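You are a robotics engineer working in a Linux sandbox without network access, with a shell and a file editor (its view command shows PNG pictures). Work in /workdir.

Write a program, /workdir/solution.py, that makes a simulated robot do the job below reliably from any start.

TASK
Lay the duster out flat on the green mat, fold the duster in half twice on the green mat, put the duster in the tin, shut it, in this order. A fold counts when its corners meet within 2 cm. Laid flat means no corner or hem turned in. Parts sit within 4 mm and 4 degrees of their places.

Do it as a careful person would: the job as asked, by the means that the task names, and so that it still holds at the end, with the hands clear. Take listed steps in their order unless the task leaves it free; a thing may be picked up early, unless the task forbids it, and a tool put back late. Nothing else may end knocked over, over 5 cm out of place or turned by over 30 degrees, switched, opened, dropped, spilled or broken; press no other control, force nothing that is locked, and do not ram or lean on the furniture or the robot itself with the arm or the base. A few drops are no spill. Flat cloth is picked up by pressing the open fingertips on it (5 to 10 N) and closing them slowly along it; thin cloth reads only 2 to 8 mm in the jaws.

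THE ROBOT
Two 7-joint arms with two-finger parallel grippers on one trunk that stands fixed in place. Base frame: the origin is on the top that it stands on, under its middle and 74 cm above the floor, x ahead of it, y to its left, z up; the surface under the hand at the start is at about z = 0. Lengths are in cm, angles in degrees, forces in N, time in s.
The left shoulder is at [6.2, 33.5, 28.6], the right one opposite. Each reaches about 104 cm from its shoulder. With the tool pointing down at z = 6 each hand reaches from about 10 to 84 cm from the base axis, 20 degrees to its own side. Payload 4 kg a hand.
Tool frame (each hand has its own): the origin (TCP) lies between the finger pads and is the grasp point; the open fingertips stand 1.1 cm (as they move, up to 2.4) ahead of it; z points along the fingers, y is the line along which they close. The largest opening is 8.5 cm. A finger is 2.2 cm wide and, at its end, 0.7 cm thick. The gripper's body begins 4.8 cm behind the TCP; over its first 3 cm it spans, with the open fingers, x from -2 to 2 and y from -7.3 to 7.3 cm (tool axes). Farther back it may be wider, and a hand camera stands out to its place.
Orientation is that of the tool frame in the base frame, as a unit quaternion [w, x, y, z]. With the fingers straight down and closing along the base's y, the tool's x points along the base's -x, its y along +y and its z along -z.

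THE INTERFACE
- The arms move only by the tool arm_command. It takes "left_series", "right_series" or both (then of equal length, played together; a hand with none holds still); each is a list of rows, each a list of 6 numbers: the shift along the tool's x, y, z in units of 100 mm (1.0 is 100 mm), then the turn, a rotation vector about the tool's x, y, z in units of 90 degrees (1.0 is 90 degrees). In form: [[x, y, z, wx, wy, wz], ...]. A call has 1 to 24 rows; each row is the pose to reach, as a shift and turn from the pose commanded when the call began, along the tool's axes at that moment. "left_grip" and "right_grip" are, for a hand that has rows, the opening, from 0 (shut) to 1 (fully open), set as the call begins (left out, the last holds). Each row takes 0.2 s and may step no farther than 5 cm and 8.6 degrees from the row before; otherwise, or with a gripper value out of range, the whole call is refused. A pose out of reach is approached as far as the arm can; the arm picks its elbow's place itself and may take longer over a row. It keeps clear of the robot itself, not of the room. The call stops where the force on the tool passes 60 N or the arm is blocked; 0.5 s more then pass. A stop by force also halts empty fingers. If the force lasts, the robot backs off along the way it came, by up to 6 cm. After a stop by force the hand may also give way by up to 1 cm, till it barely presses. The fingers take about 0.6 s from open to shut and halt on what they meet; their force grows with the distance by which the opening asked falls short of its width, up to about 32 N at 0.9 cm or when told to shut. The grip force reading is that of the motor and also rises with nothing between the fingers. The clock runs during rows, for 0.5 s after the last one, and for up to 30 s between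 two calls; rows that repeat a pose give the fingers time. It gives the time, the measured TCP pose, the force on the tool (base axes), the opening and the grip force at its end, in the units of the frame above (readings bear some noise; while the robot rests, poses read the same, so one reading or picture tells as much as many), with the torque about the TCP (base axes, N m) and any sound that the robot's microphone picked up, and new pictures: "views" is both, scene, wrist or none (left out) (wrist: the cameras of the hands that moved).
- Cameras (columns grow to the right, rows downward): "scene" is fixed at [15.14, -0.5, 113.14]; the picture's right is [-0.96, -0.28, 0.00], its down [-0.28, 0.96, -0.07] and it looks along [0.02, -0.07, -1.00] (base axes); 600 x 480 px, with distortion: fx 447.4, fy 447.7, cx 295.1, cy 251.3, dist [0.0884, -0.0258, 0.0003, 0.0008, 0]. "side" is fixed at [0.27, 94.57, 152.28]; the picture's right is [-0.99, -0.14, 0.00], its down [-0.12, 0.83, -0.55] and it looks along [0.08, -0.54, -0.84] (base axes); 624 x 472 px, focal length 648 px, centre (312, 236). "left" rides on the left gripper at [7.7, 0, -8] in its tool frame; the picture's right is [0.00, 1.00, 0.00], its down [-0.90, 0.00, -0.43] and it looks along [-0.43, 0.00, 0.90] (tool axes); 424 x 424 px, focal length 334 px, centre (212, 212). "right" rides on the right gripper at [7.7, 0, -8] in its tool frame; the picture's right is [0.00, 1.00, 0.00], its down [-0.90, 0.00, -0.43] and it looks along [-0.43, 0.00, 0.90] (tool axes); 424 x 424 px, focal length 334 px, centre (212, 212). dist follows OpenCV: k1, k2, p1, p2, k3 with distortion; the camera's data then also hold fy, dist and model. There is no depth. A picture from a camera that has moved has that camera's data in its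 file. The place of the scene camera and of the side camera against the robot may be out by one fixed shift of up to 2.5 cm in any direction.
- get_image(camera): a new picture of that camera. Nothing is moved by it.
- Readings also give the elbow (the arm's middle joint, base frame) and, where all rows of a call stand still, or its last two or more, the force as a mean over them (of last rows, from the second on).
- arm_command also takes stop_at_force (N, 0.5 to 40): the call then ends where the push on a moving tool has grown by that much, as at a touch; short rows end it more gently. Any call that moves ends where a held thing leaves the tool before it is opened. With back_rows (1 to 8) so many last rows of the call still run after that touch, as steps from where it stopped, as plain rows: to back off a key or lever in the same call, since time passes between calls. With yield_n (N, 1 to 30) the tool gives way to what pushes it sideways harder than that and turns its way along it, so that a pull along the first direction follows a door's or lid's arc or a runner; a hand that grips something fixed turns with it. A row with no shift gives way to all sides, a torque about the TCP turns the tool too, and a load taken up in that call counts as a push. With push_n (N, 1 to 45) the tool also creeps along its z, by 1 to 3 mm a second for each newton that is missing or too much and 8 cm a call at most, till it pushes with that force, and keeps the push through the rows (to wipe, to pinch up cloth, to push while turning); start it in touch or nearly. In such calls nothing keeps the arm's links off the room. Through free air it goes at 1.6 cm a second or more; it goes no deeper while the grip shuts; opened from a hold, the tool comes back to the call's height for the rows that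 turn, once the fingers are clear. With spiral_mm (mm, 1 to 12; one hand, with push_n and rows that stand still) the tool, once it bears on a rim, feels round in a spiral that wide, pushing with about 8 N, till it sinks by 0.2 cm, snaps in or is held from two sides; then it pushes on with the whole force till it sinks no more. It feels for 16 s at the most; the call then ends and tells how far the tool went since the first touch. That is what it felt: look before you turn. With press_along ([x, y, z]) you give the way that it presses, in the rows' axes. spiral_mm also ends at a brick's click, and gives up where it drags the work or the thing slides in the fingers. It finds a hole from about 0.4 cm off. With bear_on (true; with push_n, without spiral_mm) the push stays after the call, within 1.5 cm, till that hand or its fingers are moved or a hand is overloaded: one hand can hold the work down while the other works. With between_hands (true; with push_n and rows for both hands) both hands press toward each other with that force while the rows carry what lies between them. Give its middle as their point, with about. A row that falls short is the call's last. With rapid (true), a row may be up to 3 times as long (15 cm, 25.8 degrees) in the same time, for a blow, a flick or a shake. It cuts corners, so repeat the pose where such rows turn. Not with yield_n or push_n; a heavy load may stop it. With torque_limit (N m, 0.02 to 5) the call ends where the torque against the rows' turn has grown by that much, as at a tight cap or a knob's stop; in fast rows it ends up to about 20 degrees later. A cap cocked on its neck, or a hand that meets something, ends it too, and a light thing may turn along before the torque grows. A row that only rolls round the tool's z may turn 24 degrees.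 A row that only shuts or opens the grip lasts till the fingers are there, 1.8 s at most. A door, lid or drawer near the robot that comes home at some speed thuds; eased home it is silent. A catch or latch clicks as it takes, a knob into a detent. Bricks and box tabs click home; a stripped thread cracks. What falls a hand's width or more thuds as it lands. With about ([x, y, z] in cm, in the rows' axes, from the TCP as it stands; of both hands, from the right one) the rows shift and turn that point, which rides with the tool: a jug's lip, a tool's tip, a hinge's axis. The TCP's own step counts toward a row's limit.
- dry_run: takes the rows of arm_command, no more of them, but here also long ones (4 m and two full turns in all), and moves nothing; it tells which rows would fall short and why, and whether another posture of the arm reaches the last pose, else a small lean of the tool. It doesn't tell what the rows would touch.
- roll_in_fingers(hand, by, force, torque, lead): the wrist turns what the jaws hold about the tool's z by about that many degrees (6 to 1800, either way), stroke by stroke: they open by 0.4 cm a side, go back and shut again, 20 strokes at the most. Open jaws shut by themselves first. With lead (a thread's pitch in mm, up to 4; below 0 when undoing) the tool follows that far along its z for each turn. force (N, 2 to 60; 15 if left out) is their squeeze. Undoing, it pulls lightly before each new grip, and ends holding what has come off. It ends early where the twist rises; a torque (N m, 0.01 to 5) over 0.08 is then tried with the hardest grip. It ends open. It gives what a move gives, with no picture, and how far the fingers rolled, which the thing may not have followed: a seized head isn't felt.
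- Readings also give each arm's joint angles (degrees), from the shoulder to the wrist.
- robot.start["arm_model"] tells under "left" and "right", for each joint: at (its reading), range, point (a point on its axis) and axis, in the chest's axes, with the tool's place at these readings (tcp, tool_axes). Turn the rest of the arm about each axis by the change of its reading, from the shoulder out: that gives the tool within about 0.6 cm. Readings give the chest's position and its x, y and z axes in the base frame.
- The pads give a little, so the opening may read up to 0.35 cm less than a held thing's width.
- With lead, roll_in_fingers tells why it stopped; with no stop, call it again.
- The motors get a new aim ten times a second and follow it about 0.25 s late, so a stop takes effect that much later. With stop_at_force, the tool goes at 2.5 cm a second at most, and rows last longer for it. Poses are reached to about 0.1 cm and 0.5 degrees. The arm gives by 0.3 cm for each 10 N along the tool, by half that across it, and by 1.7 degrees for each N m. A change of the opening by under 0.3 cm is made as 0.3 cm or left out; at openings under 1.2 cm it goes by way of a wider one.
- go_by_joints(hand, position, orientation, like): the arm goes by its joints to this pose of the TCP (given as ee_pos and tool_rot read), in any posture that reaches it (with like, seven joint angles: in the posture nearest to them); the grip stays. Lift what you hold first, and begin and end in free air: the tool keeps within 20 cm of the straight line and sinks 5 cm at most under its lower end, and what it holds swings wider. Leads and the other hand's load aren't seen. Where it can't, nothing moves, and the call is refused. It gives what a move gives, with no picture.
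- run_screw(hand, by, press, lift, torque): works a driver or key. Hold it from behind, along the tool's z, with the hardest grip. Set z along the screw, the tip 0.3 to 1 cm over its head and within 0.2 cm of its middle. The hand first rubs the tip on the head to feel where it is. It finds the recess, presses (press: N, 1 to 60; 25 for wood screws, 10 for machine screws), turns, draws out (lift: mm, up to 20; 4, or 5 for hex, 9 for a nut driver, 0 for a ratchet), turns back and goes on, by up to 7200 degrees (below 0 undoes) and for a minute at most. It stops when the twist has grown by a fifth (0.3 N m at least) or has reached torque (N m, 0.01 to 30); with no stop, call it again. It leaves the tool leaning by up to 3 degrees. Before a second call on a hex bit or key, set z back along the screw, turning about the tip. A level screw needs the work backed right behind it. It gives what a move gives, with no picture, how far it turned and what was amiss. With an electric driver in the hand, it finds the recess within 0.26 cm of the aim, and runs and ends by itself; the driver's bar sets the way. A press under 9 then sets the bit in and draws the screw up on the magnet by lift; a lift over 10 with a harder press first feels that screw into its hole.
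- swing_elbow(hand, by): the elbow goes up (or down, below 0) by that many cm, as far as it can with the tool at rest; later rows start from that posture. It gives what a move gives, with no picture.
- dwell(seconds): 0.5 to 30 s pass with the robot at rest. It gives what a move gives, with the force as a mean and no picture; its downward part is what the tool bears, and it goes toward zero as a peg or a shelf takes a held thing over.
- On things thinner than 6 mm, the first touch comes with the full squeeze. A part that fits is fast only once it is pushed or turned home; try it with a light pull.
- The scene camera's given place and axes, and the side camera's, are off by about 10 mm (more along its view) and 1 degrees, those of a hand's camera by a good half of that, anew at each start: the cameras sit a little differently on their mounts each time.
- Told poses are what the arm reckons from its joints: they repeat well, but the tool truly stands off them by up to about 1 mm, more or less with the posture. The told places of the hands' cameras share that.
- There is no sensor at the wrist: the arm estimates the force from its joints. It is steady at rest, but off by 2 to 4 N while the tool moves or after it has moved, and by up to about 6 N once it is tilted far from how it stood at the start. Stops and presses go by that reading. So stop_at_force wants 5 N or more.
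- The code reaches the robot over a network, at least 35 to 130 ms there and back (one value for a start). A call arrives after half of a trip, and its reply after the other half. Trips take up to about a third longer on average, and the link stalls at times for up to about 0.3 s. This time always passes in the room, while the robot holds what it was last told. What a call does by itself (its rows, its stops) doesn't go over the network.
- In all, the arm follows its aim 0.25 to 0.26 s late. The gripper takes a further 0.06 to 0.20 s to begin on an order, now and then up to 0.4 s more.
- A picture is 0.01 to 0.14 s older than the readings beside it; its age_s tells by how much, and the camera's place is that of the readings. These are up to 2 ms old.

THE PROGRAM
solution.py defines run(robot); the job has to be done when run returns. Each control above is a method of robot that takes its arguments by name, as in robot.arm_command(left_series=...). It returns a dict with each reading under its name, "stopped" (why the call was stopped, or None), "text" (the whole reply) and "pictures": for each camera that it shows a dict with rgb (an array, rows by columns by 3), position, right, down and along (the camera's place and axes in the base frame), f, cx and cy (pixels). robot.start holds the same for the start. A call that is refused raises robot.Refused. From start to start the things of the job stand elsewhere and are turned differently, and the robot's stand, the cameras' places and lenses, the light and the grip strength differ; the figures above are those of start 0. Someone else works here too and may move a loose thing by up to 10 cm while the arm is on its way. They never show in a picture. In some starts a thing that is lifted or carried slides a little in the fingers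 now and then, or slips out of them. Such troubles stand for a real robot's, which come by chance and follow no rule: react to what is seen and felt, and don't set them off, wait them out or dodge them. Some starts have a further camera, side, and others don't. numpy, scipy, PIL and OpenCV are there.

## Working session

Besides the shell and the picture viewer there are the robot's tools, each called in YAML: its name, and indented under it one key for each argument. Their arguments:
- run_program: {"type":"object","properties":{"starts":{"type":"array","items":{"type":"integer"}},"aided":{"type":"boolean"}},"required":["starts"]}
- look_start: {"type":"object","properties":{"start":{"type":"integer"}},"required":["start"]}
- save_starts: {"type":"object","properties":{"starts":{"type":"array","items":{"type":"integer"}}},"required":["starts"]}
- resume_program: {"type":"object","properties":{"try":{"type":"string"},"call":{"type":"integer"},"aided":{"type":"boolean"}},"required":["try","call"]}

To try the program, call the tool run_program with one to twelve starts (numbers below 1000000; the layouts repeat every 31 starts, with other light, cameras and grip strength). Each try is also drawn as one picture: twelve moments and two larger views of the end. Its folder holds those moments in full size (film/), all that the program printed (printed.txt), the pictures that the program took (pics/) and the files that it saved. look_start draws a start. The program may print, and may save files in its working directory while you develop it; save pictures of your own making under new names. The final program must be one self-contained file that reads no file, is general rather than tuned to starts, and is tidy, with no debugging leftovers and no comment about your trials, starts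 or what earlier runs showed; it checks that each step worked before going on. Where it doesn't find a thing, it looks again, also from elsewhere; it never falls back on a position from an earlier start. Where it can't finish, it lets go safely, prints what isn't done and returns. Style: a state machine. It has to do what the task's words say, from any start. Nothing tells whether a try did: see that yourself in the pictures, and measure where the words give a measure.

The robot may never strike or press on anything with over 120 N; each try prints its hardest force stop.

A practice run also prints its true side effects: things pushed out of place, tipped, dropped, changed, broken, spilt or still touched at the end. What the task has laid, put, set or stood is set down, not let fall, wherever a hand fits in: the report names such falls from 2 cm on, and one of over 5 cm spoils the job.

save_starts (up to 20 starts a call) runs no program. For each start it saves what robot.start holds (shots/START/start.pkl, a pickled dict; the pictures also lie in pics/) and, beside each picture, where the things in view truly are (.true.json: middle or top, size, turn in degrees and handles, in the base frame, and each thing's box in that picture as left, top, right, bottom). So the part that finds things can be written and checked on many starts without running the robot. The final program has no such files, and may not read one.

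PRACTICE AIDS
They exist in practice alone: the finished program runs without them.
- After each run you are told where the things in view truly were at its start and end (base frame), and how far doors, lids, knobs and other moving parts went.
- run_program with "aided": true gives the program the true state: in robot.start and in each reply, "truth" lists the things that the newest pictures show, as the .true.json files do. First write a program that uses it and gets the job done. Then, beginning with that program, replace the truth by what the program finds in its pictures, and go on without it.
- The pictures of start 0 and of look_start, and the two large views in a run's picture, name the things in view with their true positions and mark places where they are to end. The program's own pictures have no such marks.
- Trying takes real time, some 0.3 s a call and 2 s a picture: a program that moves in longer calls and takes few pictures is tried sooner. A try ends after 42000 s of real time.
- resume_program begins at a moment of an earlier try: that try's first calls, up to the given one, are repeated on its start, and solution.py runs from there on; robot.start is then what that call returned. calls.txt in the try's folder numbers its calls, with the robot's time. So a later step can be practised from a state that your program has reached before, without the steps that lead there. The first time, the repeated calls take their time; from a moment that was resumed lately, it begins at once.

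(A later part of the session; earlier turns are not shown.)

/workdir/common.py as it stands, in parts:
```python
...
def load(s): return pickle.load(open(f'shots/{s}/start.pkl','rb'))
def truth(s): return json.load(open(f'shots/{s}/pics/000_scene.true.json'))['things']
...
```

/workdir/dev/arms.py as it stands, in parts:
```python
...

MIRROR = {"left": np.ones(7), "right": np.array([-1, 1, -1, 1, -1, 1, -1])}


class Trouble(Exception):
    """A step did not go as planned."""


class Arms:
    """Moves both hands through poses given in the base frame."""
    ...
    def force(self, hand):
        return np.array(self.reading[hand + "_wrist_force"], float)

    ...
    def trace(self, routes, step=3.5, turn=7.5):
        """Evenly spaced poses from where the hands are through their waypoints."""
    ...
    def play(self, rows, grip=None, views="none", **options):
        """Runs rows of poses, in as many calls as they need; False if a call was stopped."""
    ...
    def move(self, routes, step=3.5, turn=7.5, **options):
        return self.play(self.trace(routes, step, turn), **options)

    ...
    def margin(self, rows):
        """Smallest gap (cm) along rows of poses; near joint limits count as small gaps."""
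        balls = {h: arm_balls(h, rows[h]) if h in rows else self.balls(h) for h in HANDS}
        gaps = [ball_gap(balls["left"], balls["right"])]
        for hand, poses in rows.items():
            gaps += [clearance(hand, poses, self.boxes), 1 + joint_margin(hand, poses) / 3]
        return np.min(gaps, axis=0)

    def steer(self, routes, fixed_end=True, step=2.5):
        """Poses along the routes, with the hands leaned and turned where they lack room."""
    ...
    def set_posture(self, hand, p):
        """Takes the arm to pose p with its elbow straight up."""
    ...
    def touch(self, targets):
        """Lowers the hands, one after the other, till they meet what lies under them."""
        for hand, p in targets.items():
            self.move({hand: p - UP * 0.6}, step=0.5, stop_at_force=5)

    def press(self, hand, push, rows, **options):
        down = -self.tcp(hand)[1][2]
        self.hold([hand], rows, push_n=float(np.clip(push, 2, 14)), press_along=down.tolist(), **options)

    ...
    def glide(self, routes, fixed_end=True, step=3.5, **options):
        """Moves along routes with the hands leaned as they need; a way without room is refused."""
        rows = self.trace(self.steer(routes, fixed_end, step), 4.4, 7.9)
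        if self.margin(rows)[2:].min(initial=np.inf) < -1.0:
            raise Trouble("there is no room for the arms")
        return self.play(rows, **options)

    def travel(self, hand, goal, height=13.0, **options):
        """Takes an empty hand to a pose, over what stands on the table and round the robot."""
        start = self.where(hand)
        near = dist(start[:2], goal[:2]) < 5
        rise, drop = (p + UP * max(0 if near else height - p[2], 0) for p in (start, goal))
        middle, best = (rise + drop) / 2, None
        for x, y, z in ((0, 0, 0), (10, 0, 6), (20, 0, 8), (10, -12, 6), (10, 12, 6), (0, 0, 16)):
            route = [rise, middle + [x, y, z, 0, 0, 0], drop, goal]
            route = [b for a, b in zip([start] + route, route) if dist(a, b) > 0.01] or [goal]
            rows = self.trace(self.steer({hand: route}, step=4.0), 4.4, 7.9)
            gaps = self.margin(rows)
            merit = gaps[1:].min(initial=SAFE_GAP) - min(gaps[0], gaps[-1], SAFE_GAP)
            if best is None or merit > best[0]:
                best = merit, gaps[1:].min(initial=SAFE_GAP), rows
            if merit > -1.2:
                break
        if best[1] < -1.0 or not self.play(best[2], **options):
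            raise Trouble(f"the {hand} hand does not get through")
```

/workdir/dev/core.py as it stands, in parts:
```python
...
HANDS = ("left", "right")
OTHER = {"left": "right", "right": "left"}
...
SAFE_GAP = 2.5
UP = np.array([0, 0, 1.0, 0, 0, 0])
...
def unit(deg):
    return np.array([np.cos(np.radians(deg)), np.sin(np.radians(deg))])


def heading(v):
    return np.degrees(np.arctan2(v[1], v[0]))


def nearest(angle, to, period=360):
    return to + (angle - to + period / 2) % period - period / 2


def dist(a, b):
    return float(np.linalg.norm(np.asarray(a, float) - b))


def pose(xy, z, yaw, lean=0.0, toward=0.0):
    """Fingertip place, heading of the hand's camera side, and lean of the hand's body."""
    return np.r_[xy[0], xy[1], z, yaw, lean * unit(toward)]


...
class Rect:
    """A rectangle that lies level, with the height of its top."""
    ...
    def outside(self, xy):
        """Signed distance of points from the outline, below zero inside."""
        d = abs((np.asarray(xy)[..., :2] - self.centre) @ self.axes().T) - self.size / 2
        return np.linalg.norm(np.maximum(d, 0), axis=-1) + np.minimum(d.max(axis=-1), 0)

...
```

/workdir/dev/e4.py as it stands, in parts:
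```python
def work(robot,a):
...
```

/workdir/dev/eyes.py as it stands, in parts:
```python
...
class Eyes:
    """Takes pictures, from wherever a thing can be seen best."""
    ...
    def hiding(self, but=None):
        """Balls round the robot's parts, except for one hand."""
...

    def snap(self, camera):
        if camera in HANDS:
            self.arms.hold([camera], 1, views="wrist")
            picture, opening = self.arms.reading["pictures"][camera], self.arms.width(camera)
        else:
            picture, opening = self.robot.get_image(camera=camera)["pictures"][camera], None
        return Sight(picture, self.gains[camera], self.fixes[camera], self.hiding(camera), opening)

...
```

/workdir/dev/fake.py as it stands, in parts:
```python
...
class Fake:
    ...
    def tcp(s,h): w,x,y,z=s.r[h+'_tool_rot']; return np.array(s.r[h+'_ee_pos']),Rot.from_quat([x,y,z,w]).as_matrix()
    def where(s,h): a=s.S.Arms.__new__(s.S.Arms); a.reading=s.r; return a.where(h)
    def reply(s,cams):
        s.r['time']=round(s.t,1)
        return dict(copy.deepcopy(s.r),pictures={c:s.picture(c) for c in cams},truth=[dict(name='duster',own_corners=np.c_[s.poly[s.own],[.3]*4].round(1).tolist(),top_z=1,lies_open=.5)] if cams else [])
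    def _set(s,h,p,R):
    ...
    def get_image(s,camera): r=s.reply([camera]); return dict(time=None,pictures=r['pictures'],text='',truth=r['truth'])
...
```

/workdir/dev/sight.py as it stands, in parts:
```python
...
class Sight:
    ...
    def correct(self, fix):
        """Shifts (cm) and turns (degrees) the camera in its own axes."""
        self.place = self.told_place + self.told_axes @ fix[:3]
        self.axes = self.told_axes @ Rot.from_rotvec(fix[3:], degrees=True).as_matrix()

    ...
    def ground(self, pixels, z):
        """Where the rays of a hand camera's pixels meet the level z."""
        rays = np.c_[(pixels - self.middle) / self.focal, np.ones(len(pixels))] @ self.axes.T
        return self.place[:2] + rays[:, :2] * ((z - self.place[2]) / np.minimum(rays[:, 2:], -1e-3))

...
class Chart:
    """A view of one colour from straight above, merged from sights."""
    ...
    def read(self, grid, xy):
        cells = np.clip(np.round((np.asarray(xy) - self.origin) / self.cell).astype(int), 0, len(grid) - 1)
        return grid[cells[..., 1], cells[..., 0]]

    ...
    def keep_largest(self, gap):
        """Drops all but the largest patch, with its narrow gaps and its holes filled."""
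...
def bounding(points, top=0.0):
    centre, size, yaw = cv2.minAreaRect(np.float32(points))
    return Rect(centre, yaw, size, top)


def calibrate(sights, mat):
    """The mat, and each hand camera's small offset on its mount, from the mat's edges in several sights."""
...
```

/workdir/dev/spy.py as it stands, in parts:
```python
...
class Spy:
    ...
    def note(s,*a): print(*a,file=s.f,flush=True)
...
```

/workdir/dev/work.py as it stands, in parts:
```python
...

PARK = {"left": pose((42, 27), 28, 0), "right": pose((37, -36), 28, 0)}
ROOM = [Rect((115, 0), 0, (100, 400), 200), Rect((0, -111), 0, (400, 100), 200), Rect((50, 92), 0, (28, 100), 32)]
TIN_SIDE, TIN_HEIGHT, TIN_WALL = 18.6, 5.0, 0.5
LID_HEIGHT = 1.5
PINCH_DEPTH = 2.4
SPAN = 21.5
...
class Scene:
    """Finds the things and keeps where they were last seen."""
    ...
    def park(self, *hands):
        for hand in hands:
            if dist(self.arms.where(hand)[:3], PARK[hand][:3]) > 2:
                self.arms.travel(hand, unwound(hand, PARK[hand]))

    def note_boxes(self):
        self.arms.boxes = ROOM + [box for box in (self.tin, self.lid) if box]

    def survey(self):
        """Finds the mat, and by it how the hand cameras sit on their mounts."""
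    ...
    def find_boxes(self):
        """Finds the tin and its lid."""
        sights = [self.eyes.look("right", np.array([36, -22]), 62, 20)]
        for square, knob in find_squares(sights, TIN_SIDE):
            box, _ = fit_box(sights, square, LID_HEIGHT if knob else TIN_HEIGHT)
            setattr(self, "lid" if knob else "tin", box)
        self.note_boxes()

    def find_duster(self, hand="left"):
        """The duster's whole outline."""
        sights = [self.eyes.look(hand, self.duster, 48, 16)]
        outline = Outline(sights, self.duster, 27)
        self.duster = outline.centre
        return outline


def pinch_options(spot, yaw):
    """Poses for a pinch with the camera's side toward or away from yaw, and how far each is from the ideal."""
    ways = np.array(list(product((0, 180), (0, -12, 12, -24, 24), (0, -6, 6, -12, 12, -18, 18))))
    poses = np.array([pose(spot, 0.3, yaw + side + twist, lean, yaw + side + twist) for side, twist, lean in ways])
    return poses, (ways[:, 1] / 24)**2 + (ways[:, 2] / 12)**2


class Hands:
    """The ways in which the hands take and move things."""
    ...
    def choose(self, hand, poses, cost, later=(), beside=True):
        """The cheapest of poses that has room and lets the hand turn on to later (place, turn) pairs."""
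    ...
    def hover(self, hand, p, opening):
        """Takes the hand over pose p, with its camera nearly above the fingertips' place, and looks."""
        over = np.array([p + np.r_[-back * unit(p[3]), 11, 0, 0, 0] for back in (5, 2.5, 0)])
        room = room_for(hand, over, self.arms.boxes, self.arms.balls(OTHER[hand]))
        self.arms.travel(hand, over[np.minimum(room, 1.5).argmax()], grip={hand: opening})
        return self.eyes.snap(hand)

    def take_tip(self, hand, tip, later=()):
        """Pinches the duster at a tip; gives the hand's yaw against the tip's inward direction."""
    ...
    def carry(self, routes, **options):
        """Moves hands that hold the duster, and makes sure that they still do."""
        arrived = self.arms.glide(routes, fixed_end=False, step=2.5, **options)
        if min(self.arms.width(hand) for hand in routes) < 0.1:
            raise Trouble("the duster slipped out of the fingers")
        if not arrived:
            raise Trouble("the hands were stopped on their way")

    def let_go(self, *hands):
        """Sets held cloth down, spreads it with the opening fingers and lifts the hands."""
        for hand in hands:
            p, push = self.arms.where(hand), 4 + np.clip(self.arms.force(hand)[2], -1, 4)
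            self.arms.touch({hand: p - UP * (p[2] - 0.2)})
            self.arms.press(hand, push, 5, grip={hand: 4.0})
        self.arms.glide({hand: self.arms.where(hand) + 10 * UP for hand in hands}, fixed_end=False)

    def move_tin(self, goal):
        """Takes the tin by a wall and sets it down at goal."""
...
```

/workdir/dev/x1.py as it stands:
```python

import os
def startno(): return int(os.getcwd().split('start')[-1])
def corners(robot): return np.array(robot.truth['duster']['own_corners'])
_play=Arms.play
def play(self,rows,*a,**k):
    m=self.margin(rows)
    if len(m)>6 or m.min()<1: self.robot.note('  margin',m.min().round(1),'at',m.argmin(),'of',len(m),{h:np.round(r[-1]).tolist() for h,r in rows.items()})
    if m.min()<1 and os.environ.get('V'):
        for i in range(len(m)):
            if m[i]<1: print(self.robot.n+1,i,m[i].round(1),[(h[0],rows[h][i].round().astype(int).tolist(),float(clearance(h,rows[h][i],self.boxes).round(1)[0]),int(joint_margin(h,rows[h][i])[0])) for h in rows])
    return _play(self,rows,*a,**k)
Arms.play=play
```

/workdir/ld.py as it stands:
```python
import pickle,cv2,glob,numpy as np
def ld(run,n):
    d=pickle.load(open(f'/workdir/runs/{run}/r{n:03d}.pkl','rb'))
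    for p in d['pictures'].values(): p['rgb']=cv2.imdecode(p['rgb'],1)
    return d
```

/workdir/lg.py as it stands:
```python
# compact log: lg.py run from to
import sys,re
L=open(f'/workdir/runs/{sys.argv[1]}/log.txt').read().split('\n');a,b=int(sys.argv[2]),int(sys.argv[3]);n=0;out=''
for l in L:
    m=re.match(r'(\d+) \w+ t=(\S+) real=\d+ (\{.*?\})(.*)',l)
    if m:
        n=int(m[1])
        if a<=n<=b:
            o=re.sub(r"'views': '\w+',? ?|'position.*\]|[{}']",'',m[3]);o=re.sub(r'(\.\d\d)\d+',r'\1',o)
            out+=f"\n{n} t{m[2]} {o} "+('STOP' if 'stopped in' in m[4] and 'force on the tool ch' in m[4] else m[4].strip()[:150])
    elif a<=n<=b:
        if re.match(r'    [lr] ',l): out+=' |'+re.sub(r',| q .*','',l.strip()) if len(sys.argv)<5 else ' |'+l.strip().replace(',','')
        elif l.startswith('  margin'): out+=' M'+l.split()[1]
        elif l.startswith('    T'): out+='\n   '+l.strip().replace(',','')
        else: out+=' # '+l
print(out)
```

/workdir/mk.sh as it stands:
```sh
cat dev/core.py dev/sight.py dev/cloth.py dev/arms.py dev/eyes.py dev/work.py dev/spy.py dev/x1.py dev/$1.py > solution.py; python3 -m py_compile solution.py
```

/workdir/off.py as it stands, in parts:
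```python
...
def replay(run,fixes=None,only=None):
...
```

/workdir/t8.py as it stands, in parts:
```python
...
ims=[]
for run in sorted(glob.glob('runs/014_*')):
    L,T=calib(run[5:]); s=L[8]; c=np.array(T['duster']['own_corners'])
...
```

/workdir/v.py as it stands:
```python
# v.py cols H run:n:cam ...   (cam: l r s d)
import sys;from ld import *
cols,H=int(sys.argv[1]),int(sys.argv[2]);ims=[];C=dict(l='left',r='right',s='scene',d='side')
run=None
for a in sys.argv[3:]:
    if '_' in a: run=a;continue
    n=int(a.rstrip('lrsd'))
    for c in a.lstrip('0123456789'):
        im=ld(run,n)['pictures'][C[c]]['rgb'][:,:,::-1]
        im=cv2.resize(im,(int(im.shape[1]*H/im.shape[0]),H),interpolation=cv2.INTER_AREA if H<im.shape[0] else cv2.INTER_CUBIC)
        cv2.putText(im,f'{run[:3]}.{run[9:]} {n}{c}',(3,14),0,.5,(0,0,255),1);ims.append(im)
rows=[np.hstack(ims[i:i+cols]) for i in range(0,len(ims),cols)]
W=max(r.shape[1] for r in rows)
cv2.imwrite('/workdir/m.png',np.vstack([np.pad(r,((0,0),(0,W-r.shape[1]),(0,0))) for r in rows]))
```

View /workdir/m.png

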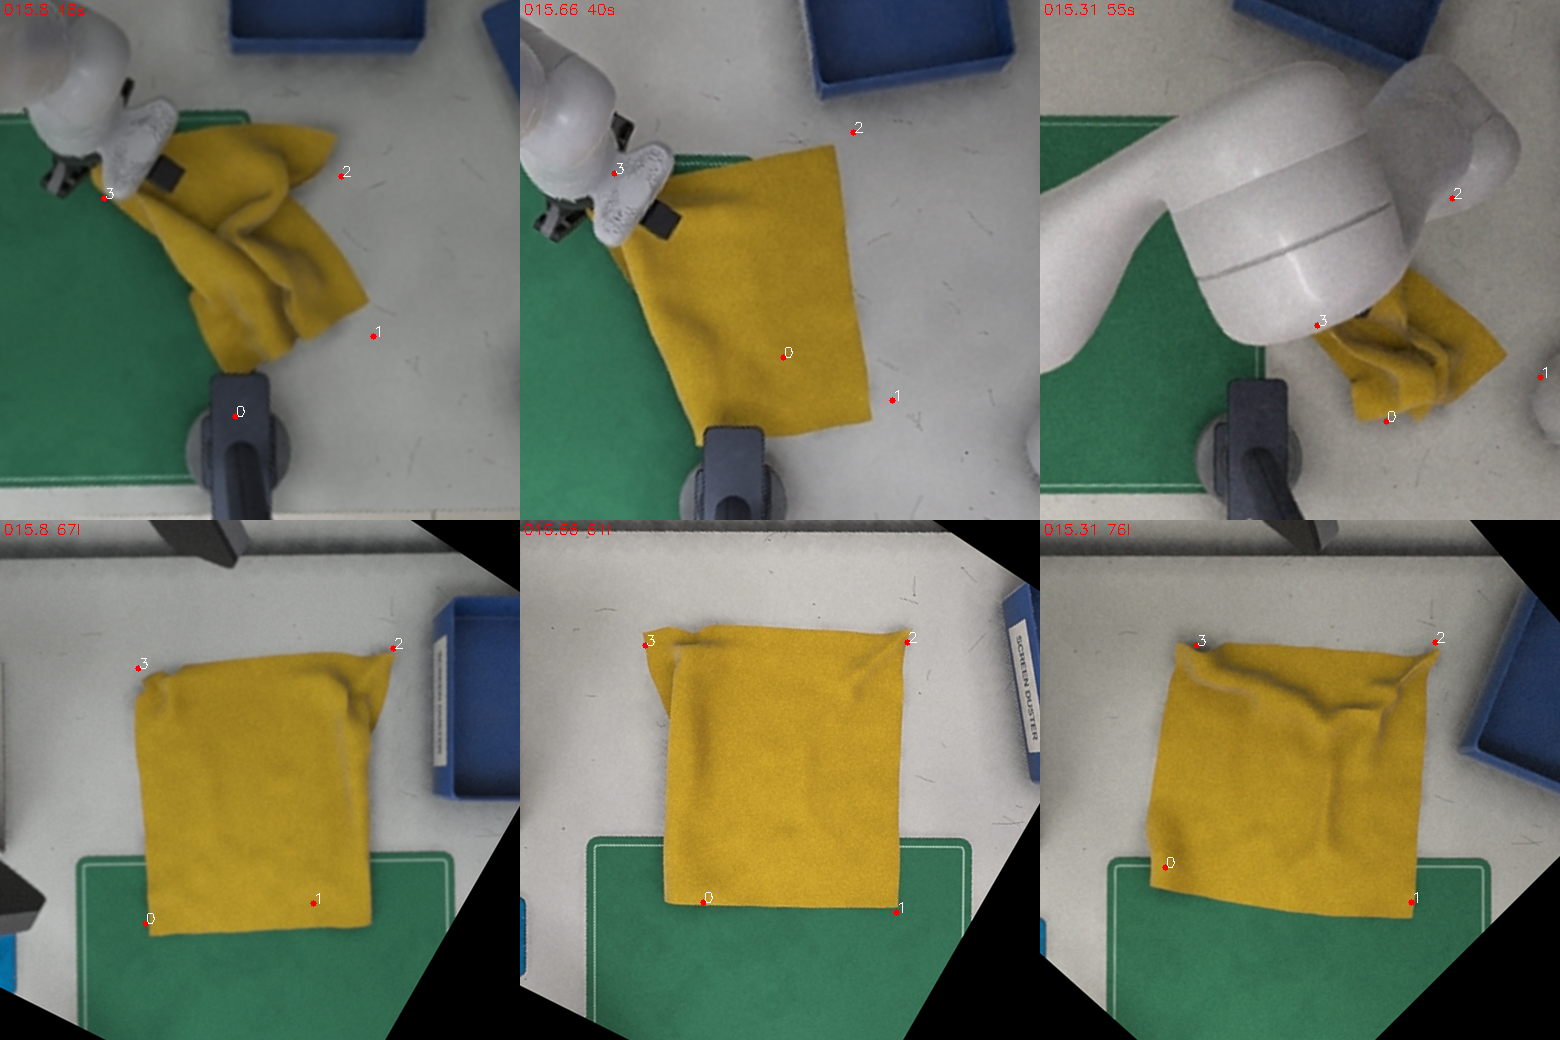

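```bash
cd /workdir; python3 lg.py 015_start1 1 100 x| cut -c1-260 | tail -22; python3 lg.py 015_start35 31 100 x| cut -c1-300;  python3 lg.py 015_start35 1 4 x| cut -c1-300; python3 v.py 3 424 015_start1 32l 015_start94 33l 015_start35 33l
```

```text
   T [[0.4 -10.9 0.1] [0.7 -24.5 0.1] [6.0 -25.1 3.4] [10.7 -6.0 0.1]] top 5.3 open 0.35 M3.5
18 t56.5 left_grip: 1.0  |l [3.37 -10.37 37.81] F [0.8 -0.5 0.2] w 8.52 0.0 q [107 3 8 94 8 65 -26] e [6 31 71]
19 t57.3   |l [3.37 -10.34 37.81] F [0.7 -0.4 0.0] w 8.52 0.0 q [107 3 8 94 8 65 -26] e [6 31 71]
   T [[0.4 -10.9 0.1] [0.7 -24.5 0.1] [6.0 -25.1 3.4] [10.7 -6.0 0.1]] top 5.3 open 0.35 M6.2
20 t61.2   |l [42.12 27.0 30.35] F [0.3 -0.9 0.6] w 8.52 0.0 q [62 14 66 99 -13 75 7] e [12 24 69] M7.0
21 t63.6 right_grip: 1.0  |r [30.59 -21.88 51.81] F [-0.3 -0.7 1.8] w 8.52 0.0 q [-48 -27 -35 83 -20 99 7] e [-8 -19 66]
22 t64.3   |r [30.61 -21.92 51.78] F [-0.4 -0.6 1.8] w 8.52 0.0 q [-48 -27 -35 83 -20 99 7] e [-7 -19 66]
   T [[0.4 -10.9 0.1] [0.7 -24.5 0.1] [6.0 -25.1 3.4] [10.7 -6.0 0.1]] top 5.3 open 0.35 # tin [43.69239193 -5.96121198] 13.962181812179725 -> [47.69239193 -8.96121198] -1.0378181878202746 M8.5
23 t68.8 right_grip: 0.42  |r [41.79 2.7 11.58] F [0.5 0.0 2.2] w 3.64 0.1 q [-102 -54 -114 89 -51 72 11] e [12 1 53] M6.0
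24 t72.2 stop_at_force: 8  |r [41.53 2.85 4.51] F [1.0 -1.9 0.6] w 3.64 0.1 q [-104 -60 -118 92 -58 65 15] e [13 3 49]
25 t74.0 right_grip: 0.0  |r [41.52 2.86 4.53] F [1.2 -1.4 0.7] w 0.27 39.8 q [-104 -60 -118 92 -58 65 15] e [13 3 49]
26 t75.7   |r [47.89 0.12 5.98] F [-0.7 -0.5 0.7] w 0.27 40.5 q [-112 -62 -116 85 -58 70 4] e [19 2 48]
   T [[0.4 -10.9 0.1] [0.7 -24.5 0.1] [6.0 -25.1 3.4] [10.7 -6.0 0.1]] top 5.3 open 0.35
27 t77.1 stop_at_force: 6  |r [47.85 0.15 4.42] F [1.5 0.8 3.1] w 0.27 39.4 q [-112 -63 -116 86 -59 68 4] e [19 3 47]
28 t79.0 right_grip: 0.35  |r [47.87 0.15 4.41] F [0.3 -0.8 0.6] w 2.99 0.1 q [-112 -63 -116 86 -59 69 4] e [19 3 47]
29 t80.3   |r [47.77 -0.03 13.31] F [-0.4 0.2 1.1] w 2.99 0.0 q [-111 -56 -111 82 -53 77 1] e [17 0 52] M7.2
30 t84.2   |r [37.08 -35.84 30.39] F [-0.3 -1.8 1.9] w 2.99 0.1 q [-115 -20 -86 104 -20 78 34] e [11 -19 68] # MARK first M2.2
31 t87.8 left_grip: 0.42  |l [9.57 -6.54 13.57] F [0.4 -2.0 0.2] w 3.6 0.1 q [100 37 34 96 -27 72 -5] e [2 7 62]
32 t88.5   |l [9.56 -6.48 13.6] F [1.1 -3.0 0.6] w 3.6 0.0 q [100 37 34 97 -27 72 -5] e [2 8 62]
   T [[0.4 -10.9 0.1] [0.7 -24.5 0.1] [6.0 -25.1 3.4] [10.7 -6.0 0.1]] top 5.3 open 0.35 # TROUBLE the duster's corner is not where it was
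33 tNone camera: scene 
   T [[0.4 -10.9 0.1] [0.7 -24.5 0.1] [6.0 -25.1 3.4] [10.7 -6.0 0.1]] top 5.3 open 0.35 # 

31 t85.8   |r [46.61 -6.47 13.5] F [-0.8 -1.3 0.1] w 2.99 0.0 q [-112 -50 -112 92 -49 71 35] e [17 -2 55] M8.4
32 t88.6   |r [37.0 -36.04 30.49] F [1.1 -0.3 -1.3] w 2.99 0.0 q [-116 -22 -83 104 -23 80 38] e [12 -18 67] # MARK first M0.4
33 t92.6 left_grip: 0.42 ['left hand out of reach, approached as far as the arm can: row 9 (row 9: joint 1 at its end (1 is at the shoulder); short by 2.2 cm and 3.0 degrees)' |l [27.6 0.44 22.36] F [0.0 -0.3 0.7] w 3.56 0.1 q [176 -40 91 110 42 68 -145] e [32 34 61] # TROUBLE the left hand does not
34 tNone camera: scene 
   T [[5.4 -13.0 0.1] [11.1 -24.6 0.6] [14.1 -25.8 0.5] [13.3 -2.4 0.1]] top 5.5 open 0.39 # 

1 t9.0 hand: right,   |r [36.99 -35.99 30.3] F [0.4 -1.1 0.1] w 8.53 0.1 q [-5 2 1 106 0 73 6] e [7 -34 71]
2 tNone camera: scene 
   T [[5.4 -13.0 0.1] [11.1 -24.6 0.6] [14.1 -25.8 0.5] [13.3 -2.4 0.1]] top 5.5 open 0.39 M8.9
3 t12.4   |l [39.66 10.77 32.18] F [0.6 -0.6 0.2] w 8.53 0.2 q [53 14 26 89 -6 79 63] e [13 25 69]
4 t15.6   |l [41.97 27.01 30.31] F [-0.3 -1.7 0.8] w 8.53 0.0 q [48 10 46 99 -7 74 0] e [12 28 70] M6.1Traceback (most recent call last):
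  File "/workdir/v.py", line 9, in <module>
    im=ld(run,n)['pictures'][C[c]]['rgb'][:,:,::-1]
       ~~^^^^^^^
  File "/workdir/ld.py", line 3, in ld
    d=pickle.load(open(f'/workdir/runs/{run}/r{n:03d}.pkl','rb'))
                  ~~~~^^^^^^^^^^^^^^^^^^^^^^^^^^^^^^^^^^^^^^^^^^
FileNotFoundError: [Errno 2] No such file or directory: '/workdir/runs/015_start35/r033.pkl'
```

View /workdir/m.png

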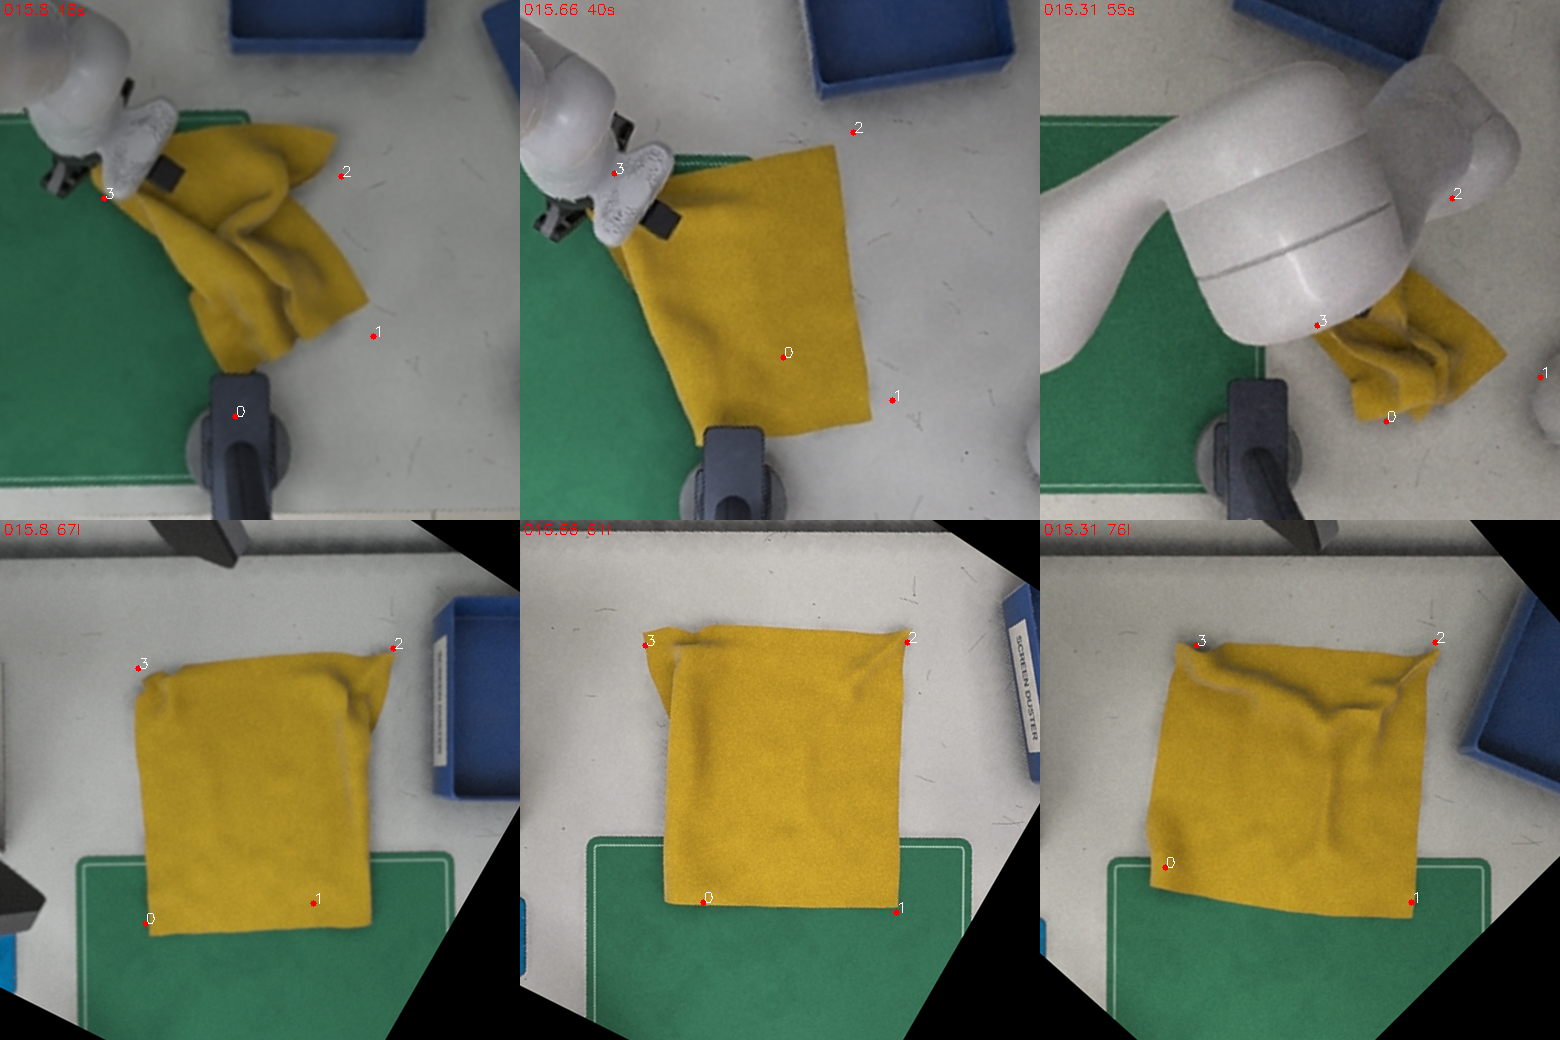

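```bash
cd /workdir; python3 - <<'E'
import re
from off import *
for run in ('015_start35','015_start66'):
  print(run); n=0
  for l in open(f'runs/{run}/log.txt'):
    m=re.match(r'(\d+) ',l)
    if m: n=int(m[1]); v='views' in l
    m=re.match(r'    ([lr]) (\[.*?\]) .* q (\[.*?\]) e (\[.*?\])',l)
    if m and n<34 and not v: print(n,m[1],np.round(eval(m[2])),m[3],m[4])
r=ld('015_start35',0)
for h in HANDS: print([j['range'] for j in r['arm_model'][h]['joints']] if 'joints' in r['arm_model'][h] else r['arm_model'][h])
E
python3 v.py 2 424 015_start1 32l 015_start94 33l
```

```text
015_start35
1 r [ 37. -36.  30.] [-5, 2, 1, 106, 0, 73, 6] [7, -34, 71]
3 l [40. 11. 32.] [53, 14, 26, 89, -6, 79, 63] [13, 25, 69]
4 l [42. 27. 30.] [48, 10, 46, 99, -7, 74, 0] [12, 28, 70]
5 r [14. 12. 46.] [41, 9, -49, 75, 12, 79, -14] [11, -29, 70]
7 r [24.  7. 16.] [68, 33, -18, 97, 31, 64, -130] [15, -12, 64]
9 r [28.  6. 19.] [29, 36, -51, 93, 30, 68, -20] [28, -22, 63]
10 r [32.  4. 22.] [6, 58, -84, 83, 38, 85, 79] [41, -30, 51]
12 r [ 37. -36.  30.] [-60, 6, -59, 104, 5, 73, 0] [7, -37, 70]
13 l [31.  8. 22.] [39, 16, 15, 110, -25, 64, 123] [15, 26, 69]
15 l [28.  5. 19.] [77, 16, 31, 114, -10, 53, 4] [9, 22, 69]
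16 l [24.  2. 16.] [114, 34, 58, 111, -11, 56, -98] [-3, 11, 63]
18 l [12. 21. 46.] [134, -36, 4, 103, 24, 110, -77] [24, 50, 63]
20 l [  8. -10.  38.] [133, 6, 40, 91, 12, 71, -52] [3, 29, 70]
22 l [42. 27. 30.] [128, -29, 92, 99, 29, 81, -41] [19, 48, 66]
23 r [ 31. -22.  52.] [-56, -30, -35, 83, -24, 101, 13] [-6, -16, 65]
25 r [36. -8. 12.] [-99, -43, -112, 112, -46, 59, 49] [9, -4, 59]
26 r [36. -8.  4.] [-104, -49, -120, 116, -58, 51, 57] [12, -1, 56]
27 r [36. -8.  5.] [-104, -49, -120, 116, -58, 51, 57] [12, -1, 56]
29 r [47. -7.  5.] [-115, -58, -119, 97, -57, 62, 40] [20, 0, 51]
30 r [47. -7.  5.] [-115, -58, -119, 97, -57, 62, 40] [20, 0, 51]
31 r [47. -6. 14.] [-112, -50, -112, 92, -49, 71, 35] [17, -2, 55]
32 r [ 37. -36.  30.] [-116, -22, -83, 104, -23, 80, 38] [12, -18, 67]
33 l [28.  0. 22.] [176, -40, 91, 110, 42, 68, -145] [32, 34, 61]
015_start66
1 r [ 37. -36.  30.] [3, 1, 9, 106, 0, 73, 6] [7, -33, 71]
3 l [42. 27. 30.] [26, 8, 19, 98, -3, 74, -6] [12, 31, 70]
4 r [12. 15. 46.] [53, 13, -43, 70, 15, 81, -19] [12, -26, 70]
6 r [21. 10. 16.] [76, 34, -11, 93, 27, 65, -129] [12, -10, 63]
8 r [26.  8. 19.] [37, 35, -44, 91, 25, 67, -19] [26, -19, 63]
9 r [30.  6. 22.] [10, 55, -78, 83, 34, 81, 80] [40, -28, 53]
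11 r [ 37. -36.  30.] [-50, 4, -47, 104, 3, 73, 2] [7, -36, 71]
12 l [29. 11. 22.] [23, 12, -4, 115, -20, 61, 120] [14, 30, 70]
14 l [26.  7. 19.] [57, 11, 6, 118, -1, 51, -6] [11, 26, 70]
15 l [22.  4. 16.] [94, 23, 24, 115, 11, 54, -124] [5, 16, 67]
17 l [17. 17. 47.] [103, -24, 19, 93, 13, 103, -36] [10, 49, 67]
19 l [ 6. -9. 38.] [106, 6, 4, 90, 17, 73, -61] [5, 29, 70]
21 l [42. 27. 30.] [63, 13, 67, 99, -13, 75, 6] [12, 24, 69]
22 r [ 31. -22.  52.] [-49, -27, -35, 82, -20, 99, 8] [-7, -18, 66]
24 r [35. -8. 11.] [-102, -39, -119, 113, -42, 54, 45] [10, -7, 61]
25 r [35. -8.  5.] [-108, -45, -127, 117, -53, 46, 54] [14, -4, 58]
26 r [35. -8.  5.] [-108, -46, -127, 116, -52, 46, 53] [14, -4, 58]
28 r [48. -6.  5.] [-117, -57, -121, 94, -54, 62, 22] [21, -1, 51]
29 r [48. -6.  5.] [-117, -57, -122, 94, -54, 62, 22] [21, -1, 51]
30 r [48. -6. 13.] [-114, -50, -115, 90, -47, 71, 18] [18, -3, 55]
31 r [ 37. -36.  30.] [-115, -18, -87, 105, -18, 77, 32] [11, -21, 69]
32 l [13. -3. 14.] [101, 26, 30, 112, -15, 52, 19] [3, 14, 66]
{'at': [54.44, 25.43, 6.22, 67.74, -2.68, 86.88, 131.32], 'range': [[-175.0, 175.0], [-126.0, 126.0], [-175.0, 175.0], [2.0, 145.0], [-175.0, 175.0], [-117.0, 117.0], [-175.0, 175.0]], 'point': [[6.0, 33.0, -12.83], [6.44, 33.31, 0.0], [12.21, 26.34, 19.0], [16.98, 18.57, 37.97], [30.25, 2.52, 36.84], [37.22, -5.44, 36.28], [37.22, -5.47, 19.54]], 'axis': [[0.0, 0.0, -1.0], [0.8135, 0.5815, 0.0], [0.2497, -0.3493, 0.9031], [0.7518, 0.6578, 0.0465], [0.6594, -0.7499, -0.0529], [0.751, 0.6603, -0.0001], [0.0009, -0.0013, -1.0]], 'slides': [False, False, False, False, False, False, False], 'tcp': [37.24, -5.49, 5.33], 'tool_axes': [[-1.0, 0.0, -0.0009], [0.0, 1.0, -0.0013], [0.0009, -0.0013, -1.0]]}
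{'at': [-12.04, 1.05, 12.42, 99.3, -0.32, 79.61, -155.53], 'range': [[-175.0, 175.0], [-126.0, 126.0], [-175.0, 175.0], [2.0, 145.0], [-175.0, 175.0], [-117.0, 117.0], [-175.0, 175.0]], 'point': [[6.0, -33.0, -12.83], [5.89, -33.53, 0.0], [6.13, -34.23, 21.04], [6.77, -33.73, 42.07], [25.7, -41.65, 38.33], [35.19, -45.95, 36.43], [35.22, -45.92, 19.69]], 'axis': [[0.0, 0.0, 1.0], [0.2085, 0.978, 0.0], [-0.0179, 0.0038, -0.9998], [0.4139, 0.9103, -0.0039], [-0.8953, 0.4079, 0.1792], [0.4148, 0.9099, 0.0016], [-0.0017, -0.001, 1.0]], 'slides': [False, False, False, False, False, False, False], 'tcp': [35.25, -45.91, 5.48], 'tool_axes': [[-1.0, 0.0006, -0.0017], [0.0006, 1.0, 0.001], [0.0017, 0.001, -1.0]]}
```

View /workdir/m.png

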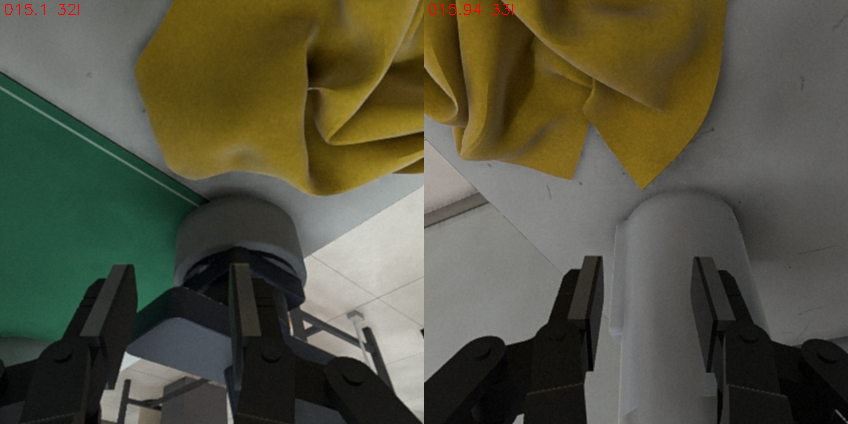

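```bash
cd /workdir; cat > t5.py <<'E'
from off import *
for run in sorted(glob.glob('runs/014_*')):
    run=run[5:]; S,T=replay(run); L=list(S.values()); res=[]
    m0=bounding(Chart([L[2],L[5]],'green',(15,15),40,0.4).keep_largest(1.5).rim,0.2)
    for idx in ((1,2,3,4,5,6,7),(2,3,4,5,6,7),(2,3,5,6),(2,4,5,6),(2,3,5,7)):
        mat,fx=calibrate([(L[i].cam,L[i]) for i in idx],m0); g=[]
        for i in (1,2,3,4,6,7,8): L[i].correct(fx[L[i].cam]); g.append(L[i].ground(np.array([[212,212.],[100,100],[320,100]]),0))
        res.append(np.array(g))
    print(run,[np.linalg.norm(r-res[0],axis=-1).max().round(2) for r in res[1:]])
E
python3 t5.py
```

```text
014_start0 [np.float64(0.14), np.float64(0.12), np.float64(0.16), np.float64(0.27)]
014_start1 [np.float64(0.12), np.float64(0.15), np.float64(0.18), np.float64(0.19)]
014_start2 [np.float64(0.07), np.float64(1.08), np.float64(0.28), np.float64(0.34)]
014_start27 [np.float64(0.3), np.float64(0.35), np.float64(0.31), np.float64(0.37)]
014_start4 [np.float64(0.14), np.float64(0.22), np.float64(0.23), np.float64(0.14)]
014_start8 [np.float64(0.04), np.float64(0.49), np.float64(0.44), np.float64(0.55)]
```

```bash
cd /workdir; python3 - <<'E'
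s=open('dev/arms.py').read()
a=s.index('    def travel(self')
s=s[:a]+'''    def drifted(self, hand):
        """Whether the upper arm has rolled so far that the shoulder may run into its limits."""
        lift, roll = self.reading[hand + "_joint angles"][1:3]
        return abs(roll) > np.clip(25 + 1.5 * lift, 25, 70)

    def swing(self, hand, goal, **options):
        """Takes an empty hand to a pose by the arm's joints, which sets the elbow straight again."""
        start = self.where(hand)
        if start[2] < SWING_HEIGHT - 1:
            self.glide({hand: start + UP * (SWING_HEIGHT - start[2])}, fixed_end=False)
        try:
            self.set_posture(hand, goal + UP * max(SWING_HEIGHT - goal[2], 0))
        except self.robot.Refused:
            return False
        return self.glide({hand: goal}, **options)

    def way(self, hand, goal, height=11.0):
        """Rows from a hand to a pose, over what stands on the table and round the robot."""
        start = self.where(hand)
        near = dist(start[:2], goal[:2]) < 7
        rise, drop = (p + UP * max(0 if near else height - p[2], 0) for p in (start, goal))
        middle, best = (rise + drop) / 2, None
        for x, y, z in ((0, 0, 0), (10, 0, 6), (20, 0, 8), (10, -12, 6), (10, 12, 6), (0, 0, 16)):
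            route = [rise, middle + [x, y, z, 0, 0, 0], drop, goal]
            route = [b for a, b in zip([start] + route, route) if dist(a, b) > 0.01] or [goal]
            rows = self.trace(self.steer({hand: route}, step=4.0), 4.4, 7.9)
            gaps = self.margin(rows)
            merit = gaps[1:].min(initial=SAFE_GAP) - min(gaps[0], gaps[-1], SAFE_GAP)
            if best is None or merit > best[0]:
                best = merit, rows if gaps[1:].min(initial=SAFE_GAP) > -1.0 else None
            if merit > -1.2:
                break
        return best[1]

    def travel(self, hand, goal, **options):
        """Takes an empty hand to a pose."""
        if self.drifted(hand) and self.swing(hand, goal, **options):
            return
        rows = self.way(hand, goal)
        arrived = rows is not None and self.play(rows, **options)
        if not arrived or (goal[2] < SWING_HEIGHT and self.drifted(hand)):
            arrived = self.swing(hand, goal, **options) or arrived
        if not arrived:
            raise Trouble(f"the {hand} hand does not get through")
'''
s=s.replace('''

class Trouble''','''SWING_HEIGHT = 16.0


class Trouble''',1).replace('-1, 1, -1])}\nSWING','-1, 1, -1])}\nSWING')
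open('dev/arms.py','w').write(s)
s=open('dev/eyes.py').read()
s=s.replace('''    def snap(self, camera):
''','''    def snap(self, camera, close=False):
''').replace("self.hiding(camera), opening)","((), ()) if close else self.hiding(camera), opening)")
open('dev/eyes.py','w').write(s)
s=open('dev/work.py').read()
s=s.replace("return self.eyes.snap(hand)","return self.eyes.snap(hand, close=True)").replace("PINCH_DEPTH = 2.4","PINCH_DEPTH = 3.0")
s=s.replace('"right": pose((37, -36), 28, 0)}','"right": pose((46, -36), 24, 0)}').replace('pose((42, 27), 28, 0)','pose((46, 27), 24, 0)')
open('dev/work.py','w').write(s)
E
sed -n 1,12p dev/arms.py
cat > dev/x2.py <<'E'
def parking(sc,keep):
    keep=keep+[sc.lid]+ROOM[:2]
    best=None
    for x in np.arange(-6,26,1.0):
        for y in np.arange(-26,8,1.0):
            for t in np.r_[0,nearest(-sc.tin.yaw,0,90)]:
                r=Rect(sc.tin.centre+[x,y],sc.tin.yaw+t,TIN_SIDE,TIN_HEIGHT); c=r.corners(); e=np.vstack([c,(c+np.roll(c,1,0))/2])
                cost=np.hypot(x,y)+abs(t)/10
                if best is None or cost<best[0]:
                    cost+=20*sum(max(0,1-min(k.outside(e).min(),r.outside(k.corners()).min()))*(1 if i<len(keep)-3 else 10) for i,k in enumerate(keep))
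                    if best is None or cost<best[0]: best=cost,r
    return best
def whole(robot,sc,hand):
    sc.park(OTHER[hand]); sc.duster=np.array(robot.truth['duster']['centre'][:2]); o=sc.find_duster(hand); return o,corners(robot)[:,:2]
def near_tip(robot,o,c):
    t=min(o.tips,key=lambda t:dist(t.place,c)); robot.note('tip',c,t.place.round(1),round(t.quality,2),round(t.inward)); return t
def setup(robot):
    robot=Spy(robot); a=Arms(robot); e=Eyes(robot,a); sc=Scene(a,e); H=Hands(a,e,sc)
    f=f'/workdir/cal{startno()}.pkl'
    if robot.start['time']>1:
        e.gains,e.fixes,m,t,l=_pk.load(open(f,'rb')); sc.mat,sc.tin,sc.lid=[Rect(**x) for x in (m,t,l)]; sc.note_boxes()
    return robot,a,e,sc,H
def prelude(robot,a,e,sc,H):
    a.set_posture('right',PARK['right'])
    sc.survey(); o=sc.find_duster(); sc.park('left'); sc.find_boxes()
    cost,goal=parking(sc,[Rect((22,10),0,(42,56)),Rect((31,19),0,(62,42))]); robot.note('tin',sc.tin.centre,sc.tin.yaw,'->',goal.centre,goal.yaw)
    if cost>0: H.move_tin(goal)
    sc.park('right')
    _pk.dump((e.gains,e.fixes,*[vars(x) for x in (sc.mat,sc.tin,sc.lid)]),open('cal.pkl','wb'))
    return o
E
cat > dev/e8.py <<'E'
def route(start,inward,k,pts,z):
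    out=[];p=start
    for q in pts:
        inward=nearest(heading(np.subtract(q,p))+180,inward); out.append(pose(q,z,inward+k)); p=q
    return out
def drag(H,hand,t,pts):
    a=H.arms; turn=nearest(heading(np.subtract(pts[-1],([t.place]+pts)[-2]))+180-t.inward,0)
    k=H.take_tip(hand,t,[(pts[-1],turn)]); w=a.where(hand)
    H.carry({hand:[w+0.9*UP]+route(w[:2],w[3]-k,k,pts,1.2)},views='wrist'); H.let_go(hand)
def wipe(H,hand,t,pts):
    a=H.arms; turn=nearest(heading(np.subtract(pts[-1],([t.place]+pts)[-2]))+180-t.inward,0)
    p,_=H.choose(hand,*pinch_options(t.place+3.2*unit(t.inward),t.inward),[(pts[-1],turn)]); k=p[3]-t.inward
    H.hover(hand,p,2.0); a.move({hand:[p+4*UP,p+UP]},step=2.5); push=5+np.clip(a.force(hand)[2],-1,4); a.touch({hand:p}); a.press(hand,push,2); w=a.where(hand)
    rows=a.trace(a.steer({hand:route(w[:2],w[3]-k,k,pts,w[2])},False),1.8,6)
    a.play(rows,push_n=float(push),press_along=(-a.tcp(hand)[1][2]).tolist(),views='wrist')
    a.glide({hand:a.where(hand)+10*UP},fixed_end=False)
def run(robot):
    robot,a,e,sc,H=setup(robot); var=startno()//31
    try:
        o=prelude(robot,a,e,sc,H); c=corners(robot)[:,:2]; f=wipe if var%2 else drag
        robot.note('MARK first')
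        ts=[t for t in o.tips if dist(t.place,c[3])<5]; t=max(ts,key=lambda t:t.place[0])
        drag(H,'left',t,[np.array(p) for p in ((24,7),(30,18),(31.5,30))])
        o,c=whole(robot,sc,'left'); robot.note('MARK second')
        t=near_tip(robot,o,c[2]); d=unit(np.clip(heading(t.place-o.centre),-15,15)); sc.park('left') if t.place[1]>10 else 0
        f(H,'right',t,[t.place+d*(57-t.place[0])/d[0]])
        o,c=whole(robot,sc,'right'); robot.note('MARK third')
        t=near_tip(robot,o,c[0])
        f(H,'right',t,[np.array([3.0,21])])
        o,c=whole(robot,sc,'right'); robot.note('MARK done')
    except Trouble as t:
        robot.note('TROUBLE',t); print(t); robot.get_image(camera='scene')
E
sed -i 's#dev/x1.py#dev/x1.py dev/x2.py#' mk.sh
sed -i "s/truth=\[dict(name='duster',/truth=[dict(name='duster',centre=s.poly.mean(0).tolist(),/" dev/fake.py
sh mk.sh e8; for n in 8 35; do V=1 python3 dev/fake.py $n; grep -E 'margin -|margin 0|MARK|TROUBLE|tin|tip' runs/fake_start$n/log.txt; done
```

```text
# ---------------------------------------------------------------- arms

MIRROR = {"left": np.ones(7), "right": np.array([-1, 1, -1, 1, -1, 1, -1])}
SWING_HEIGHT = 16.0


class Trouble(Exception):
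    """A step did not go as planned."""


sim 145 cpu 7
tin [34.79660298 -1.24671474] 74.99508155365517 -> [ 53.79660298 -13.24671474] 90.0
MARK first
MARK second
tip [28.6 11.7] [28.5 11.6] 1.0 80
MARK third
tip [50.4 12.9] [50.4 12.9] 0.05 -10
MARK done
sim 133 cpu 6
tin [ 41.28619186 -15.01806108] 40.04718269903714 -> [ 48.28619186 -27.01806108] 40.04718269903714
MARK first
MARK second
tip [32.1  9.6] [32.1  9.6] 0.99 91
MARK third
tip [23.8 21. ] [23.7 21. ] 0.01 2
MARK done
```

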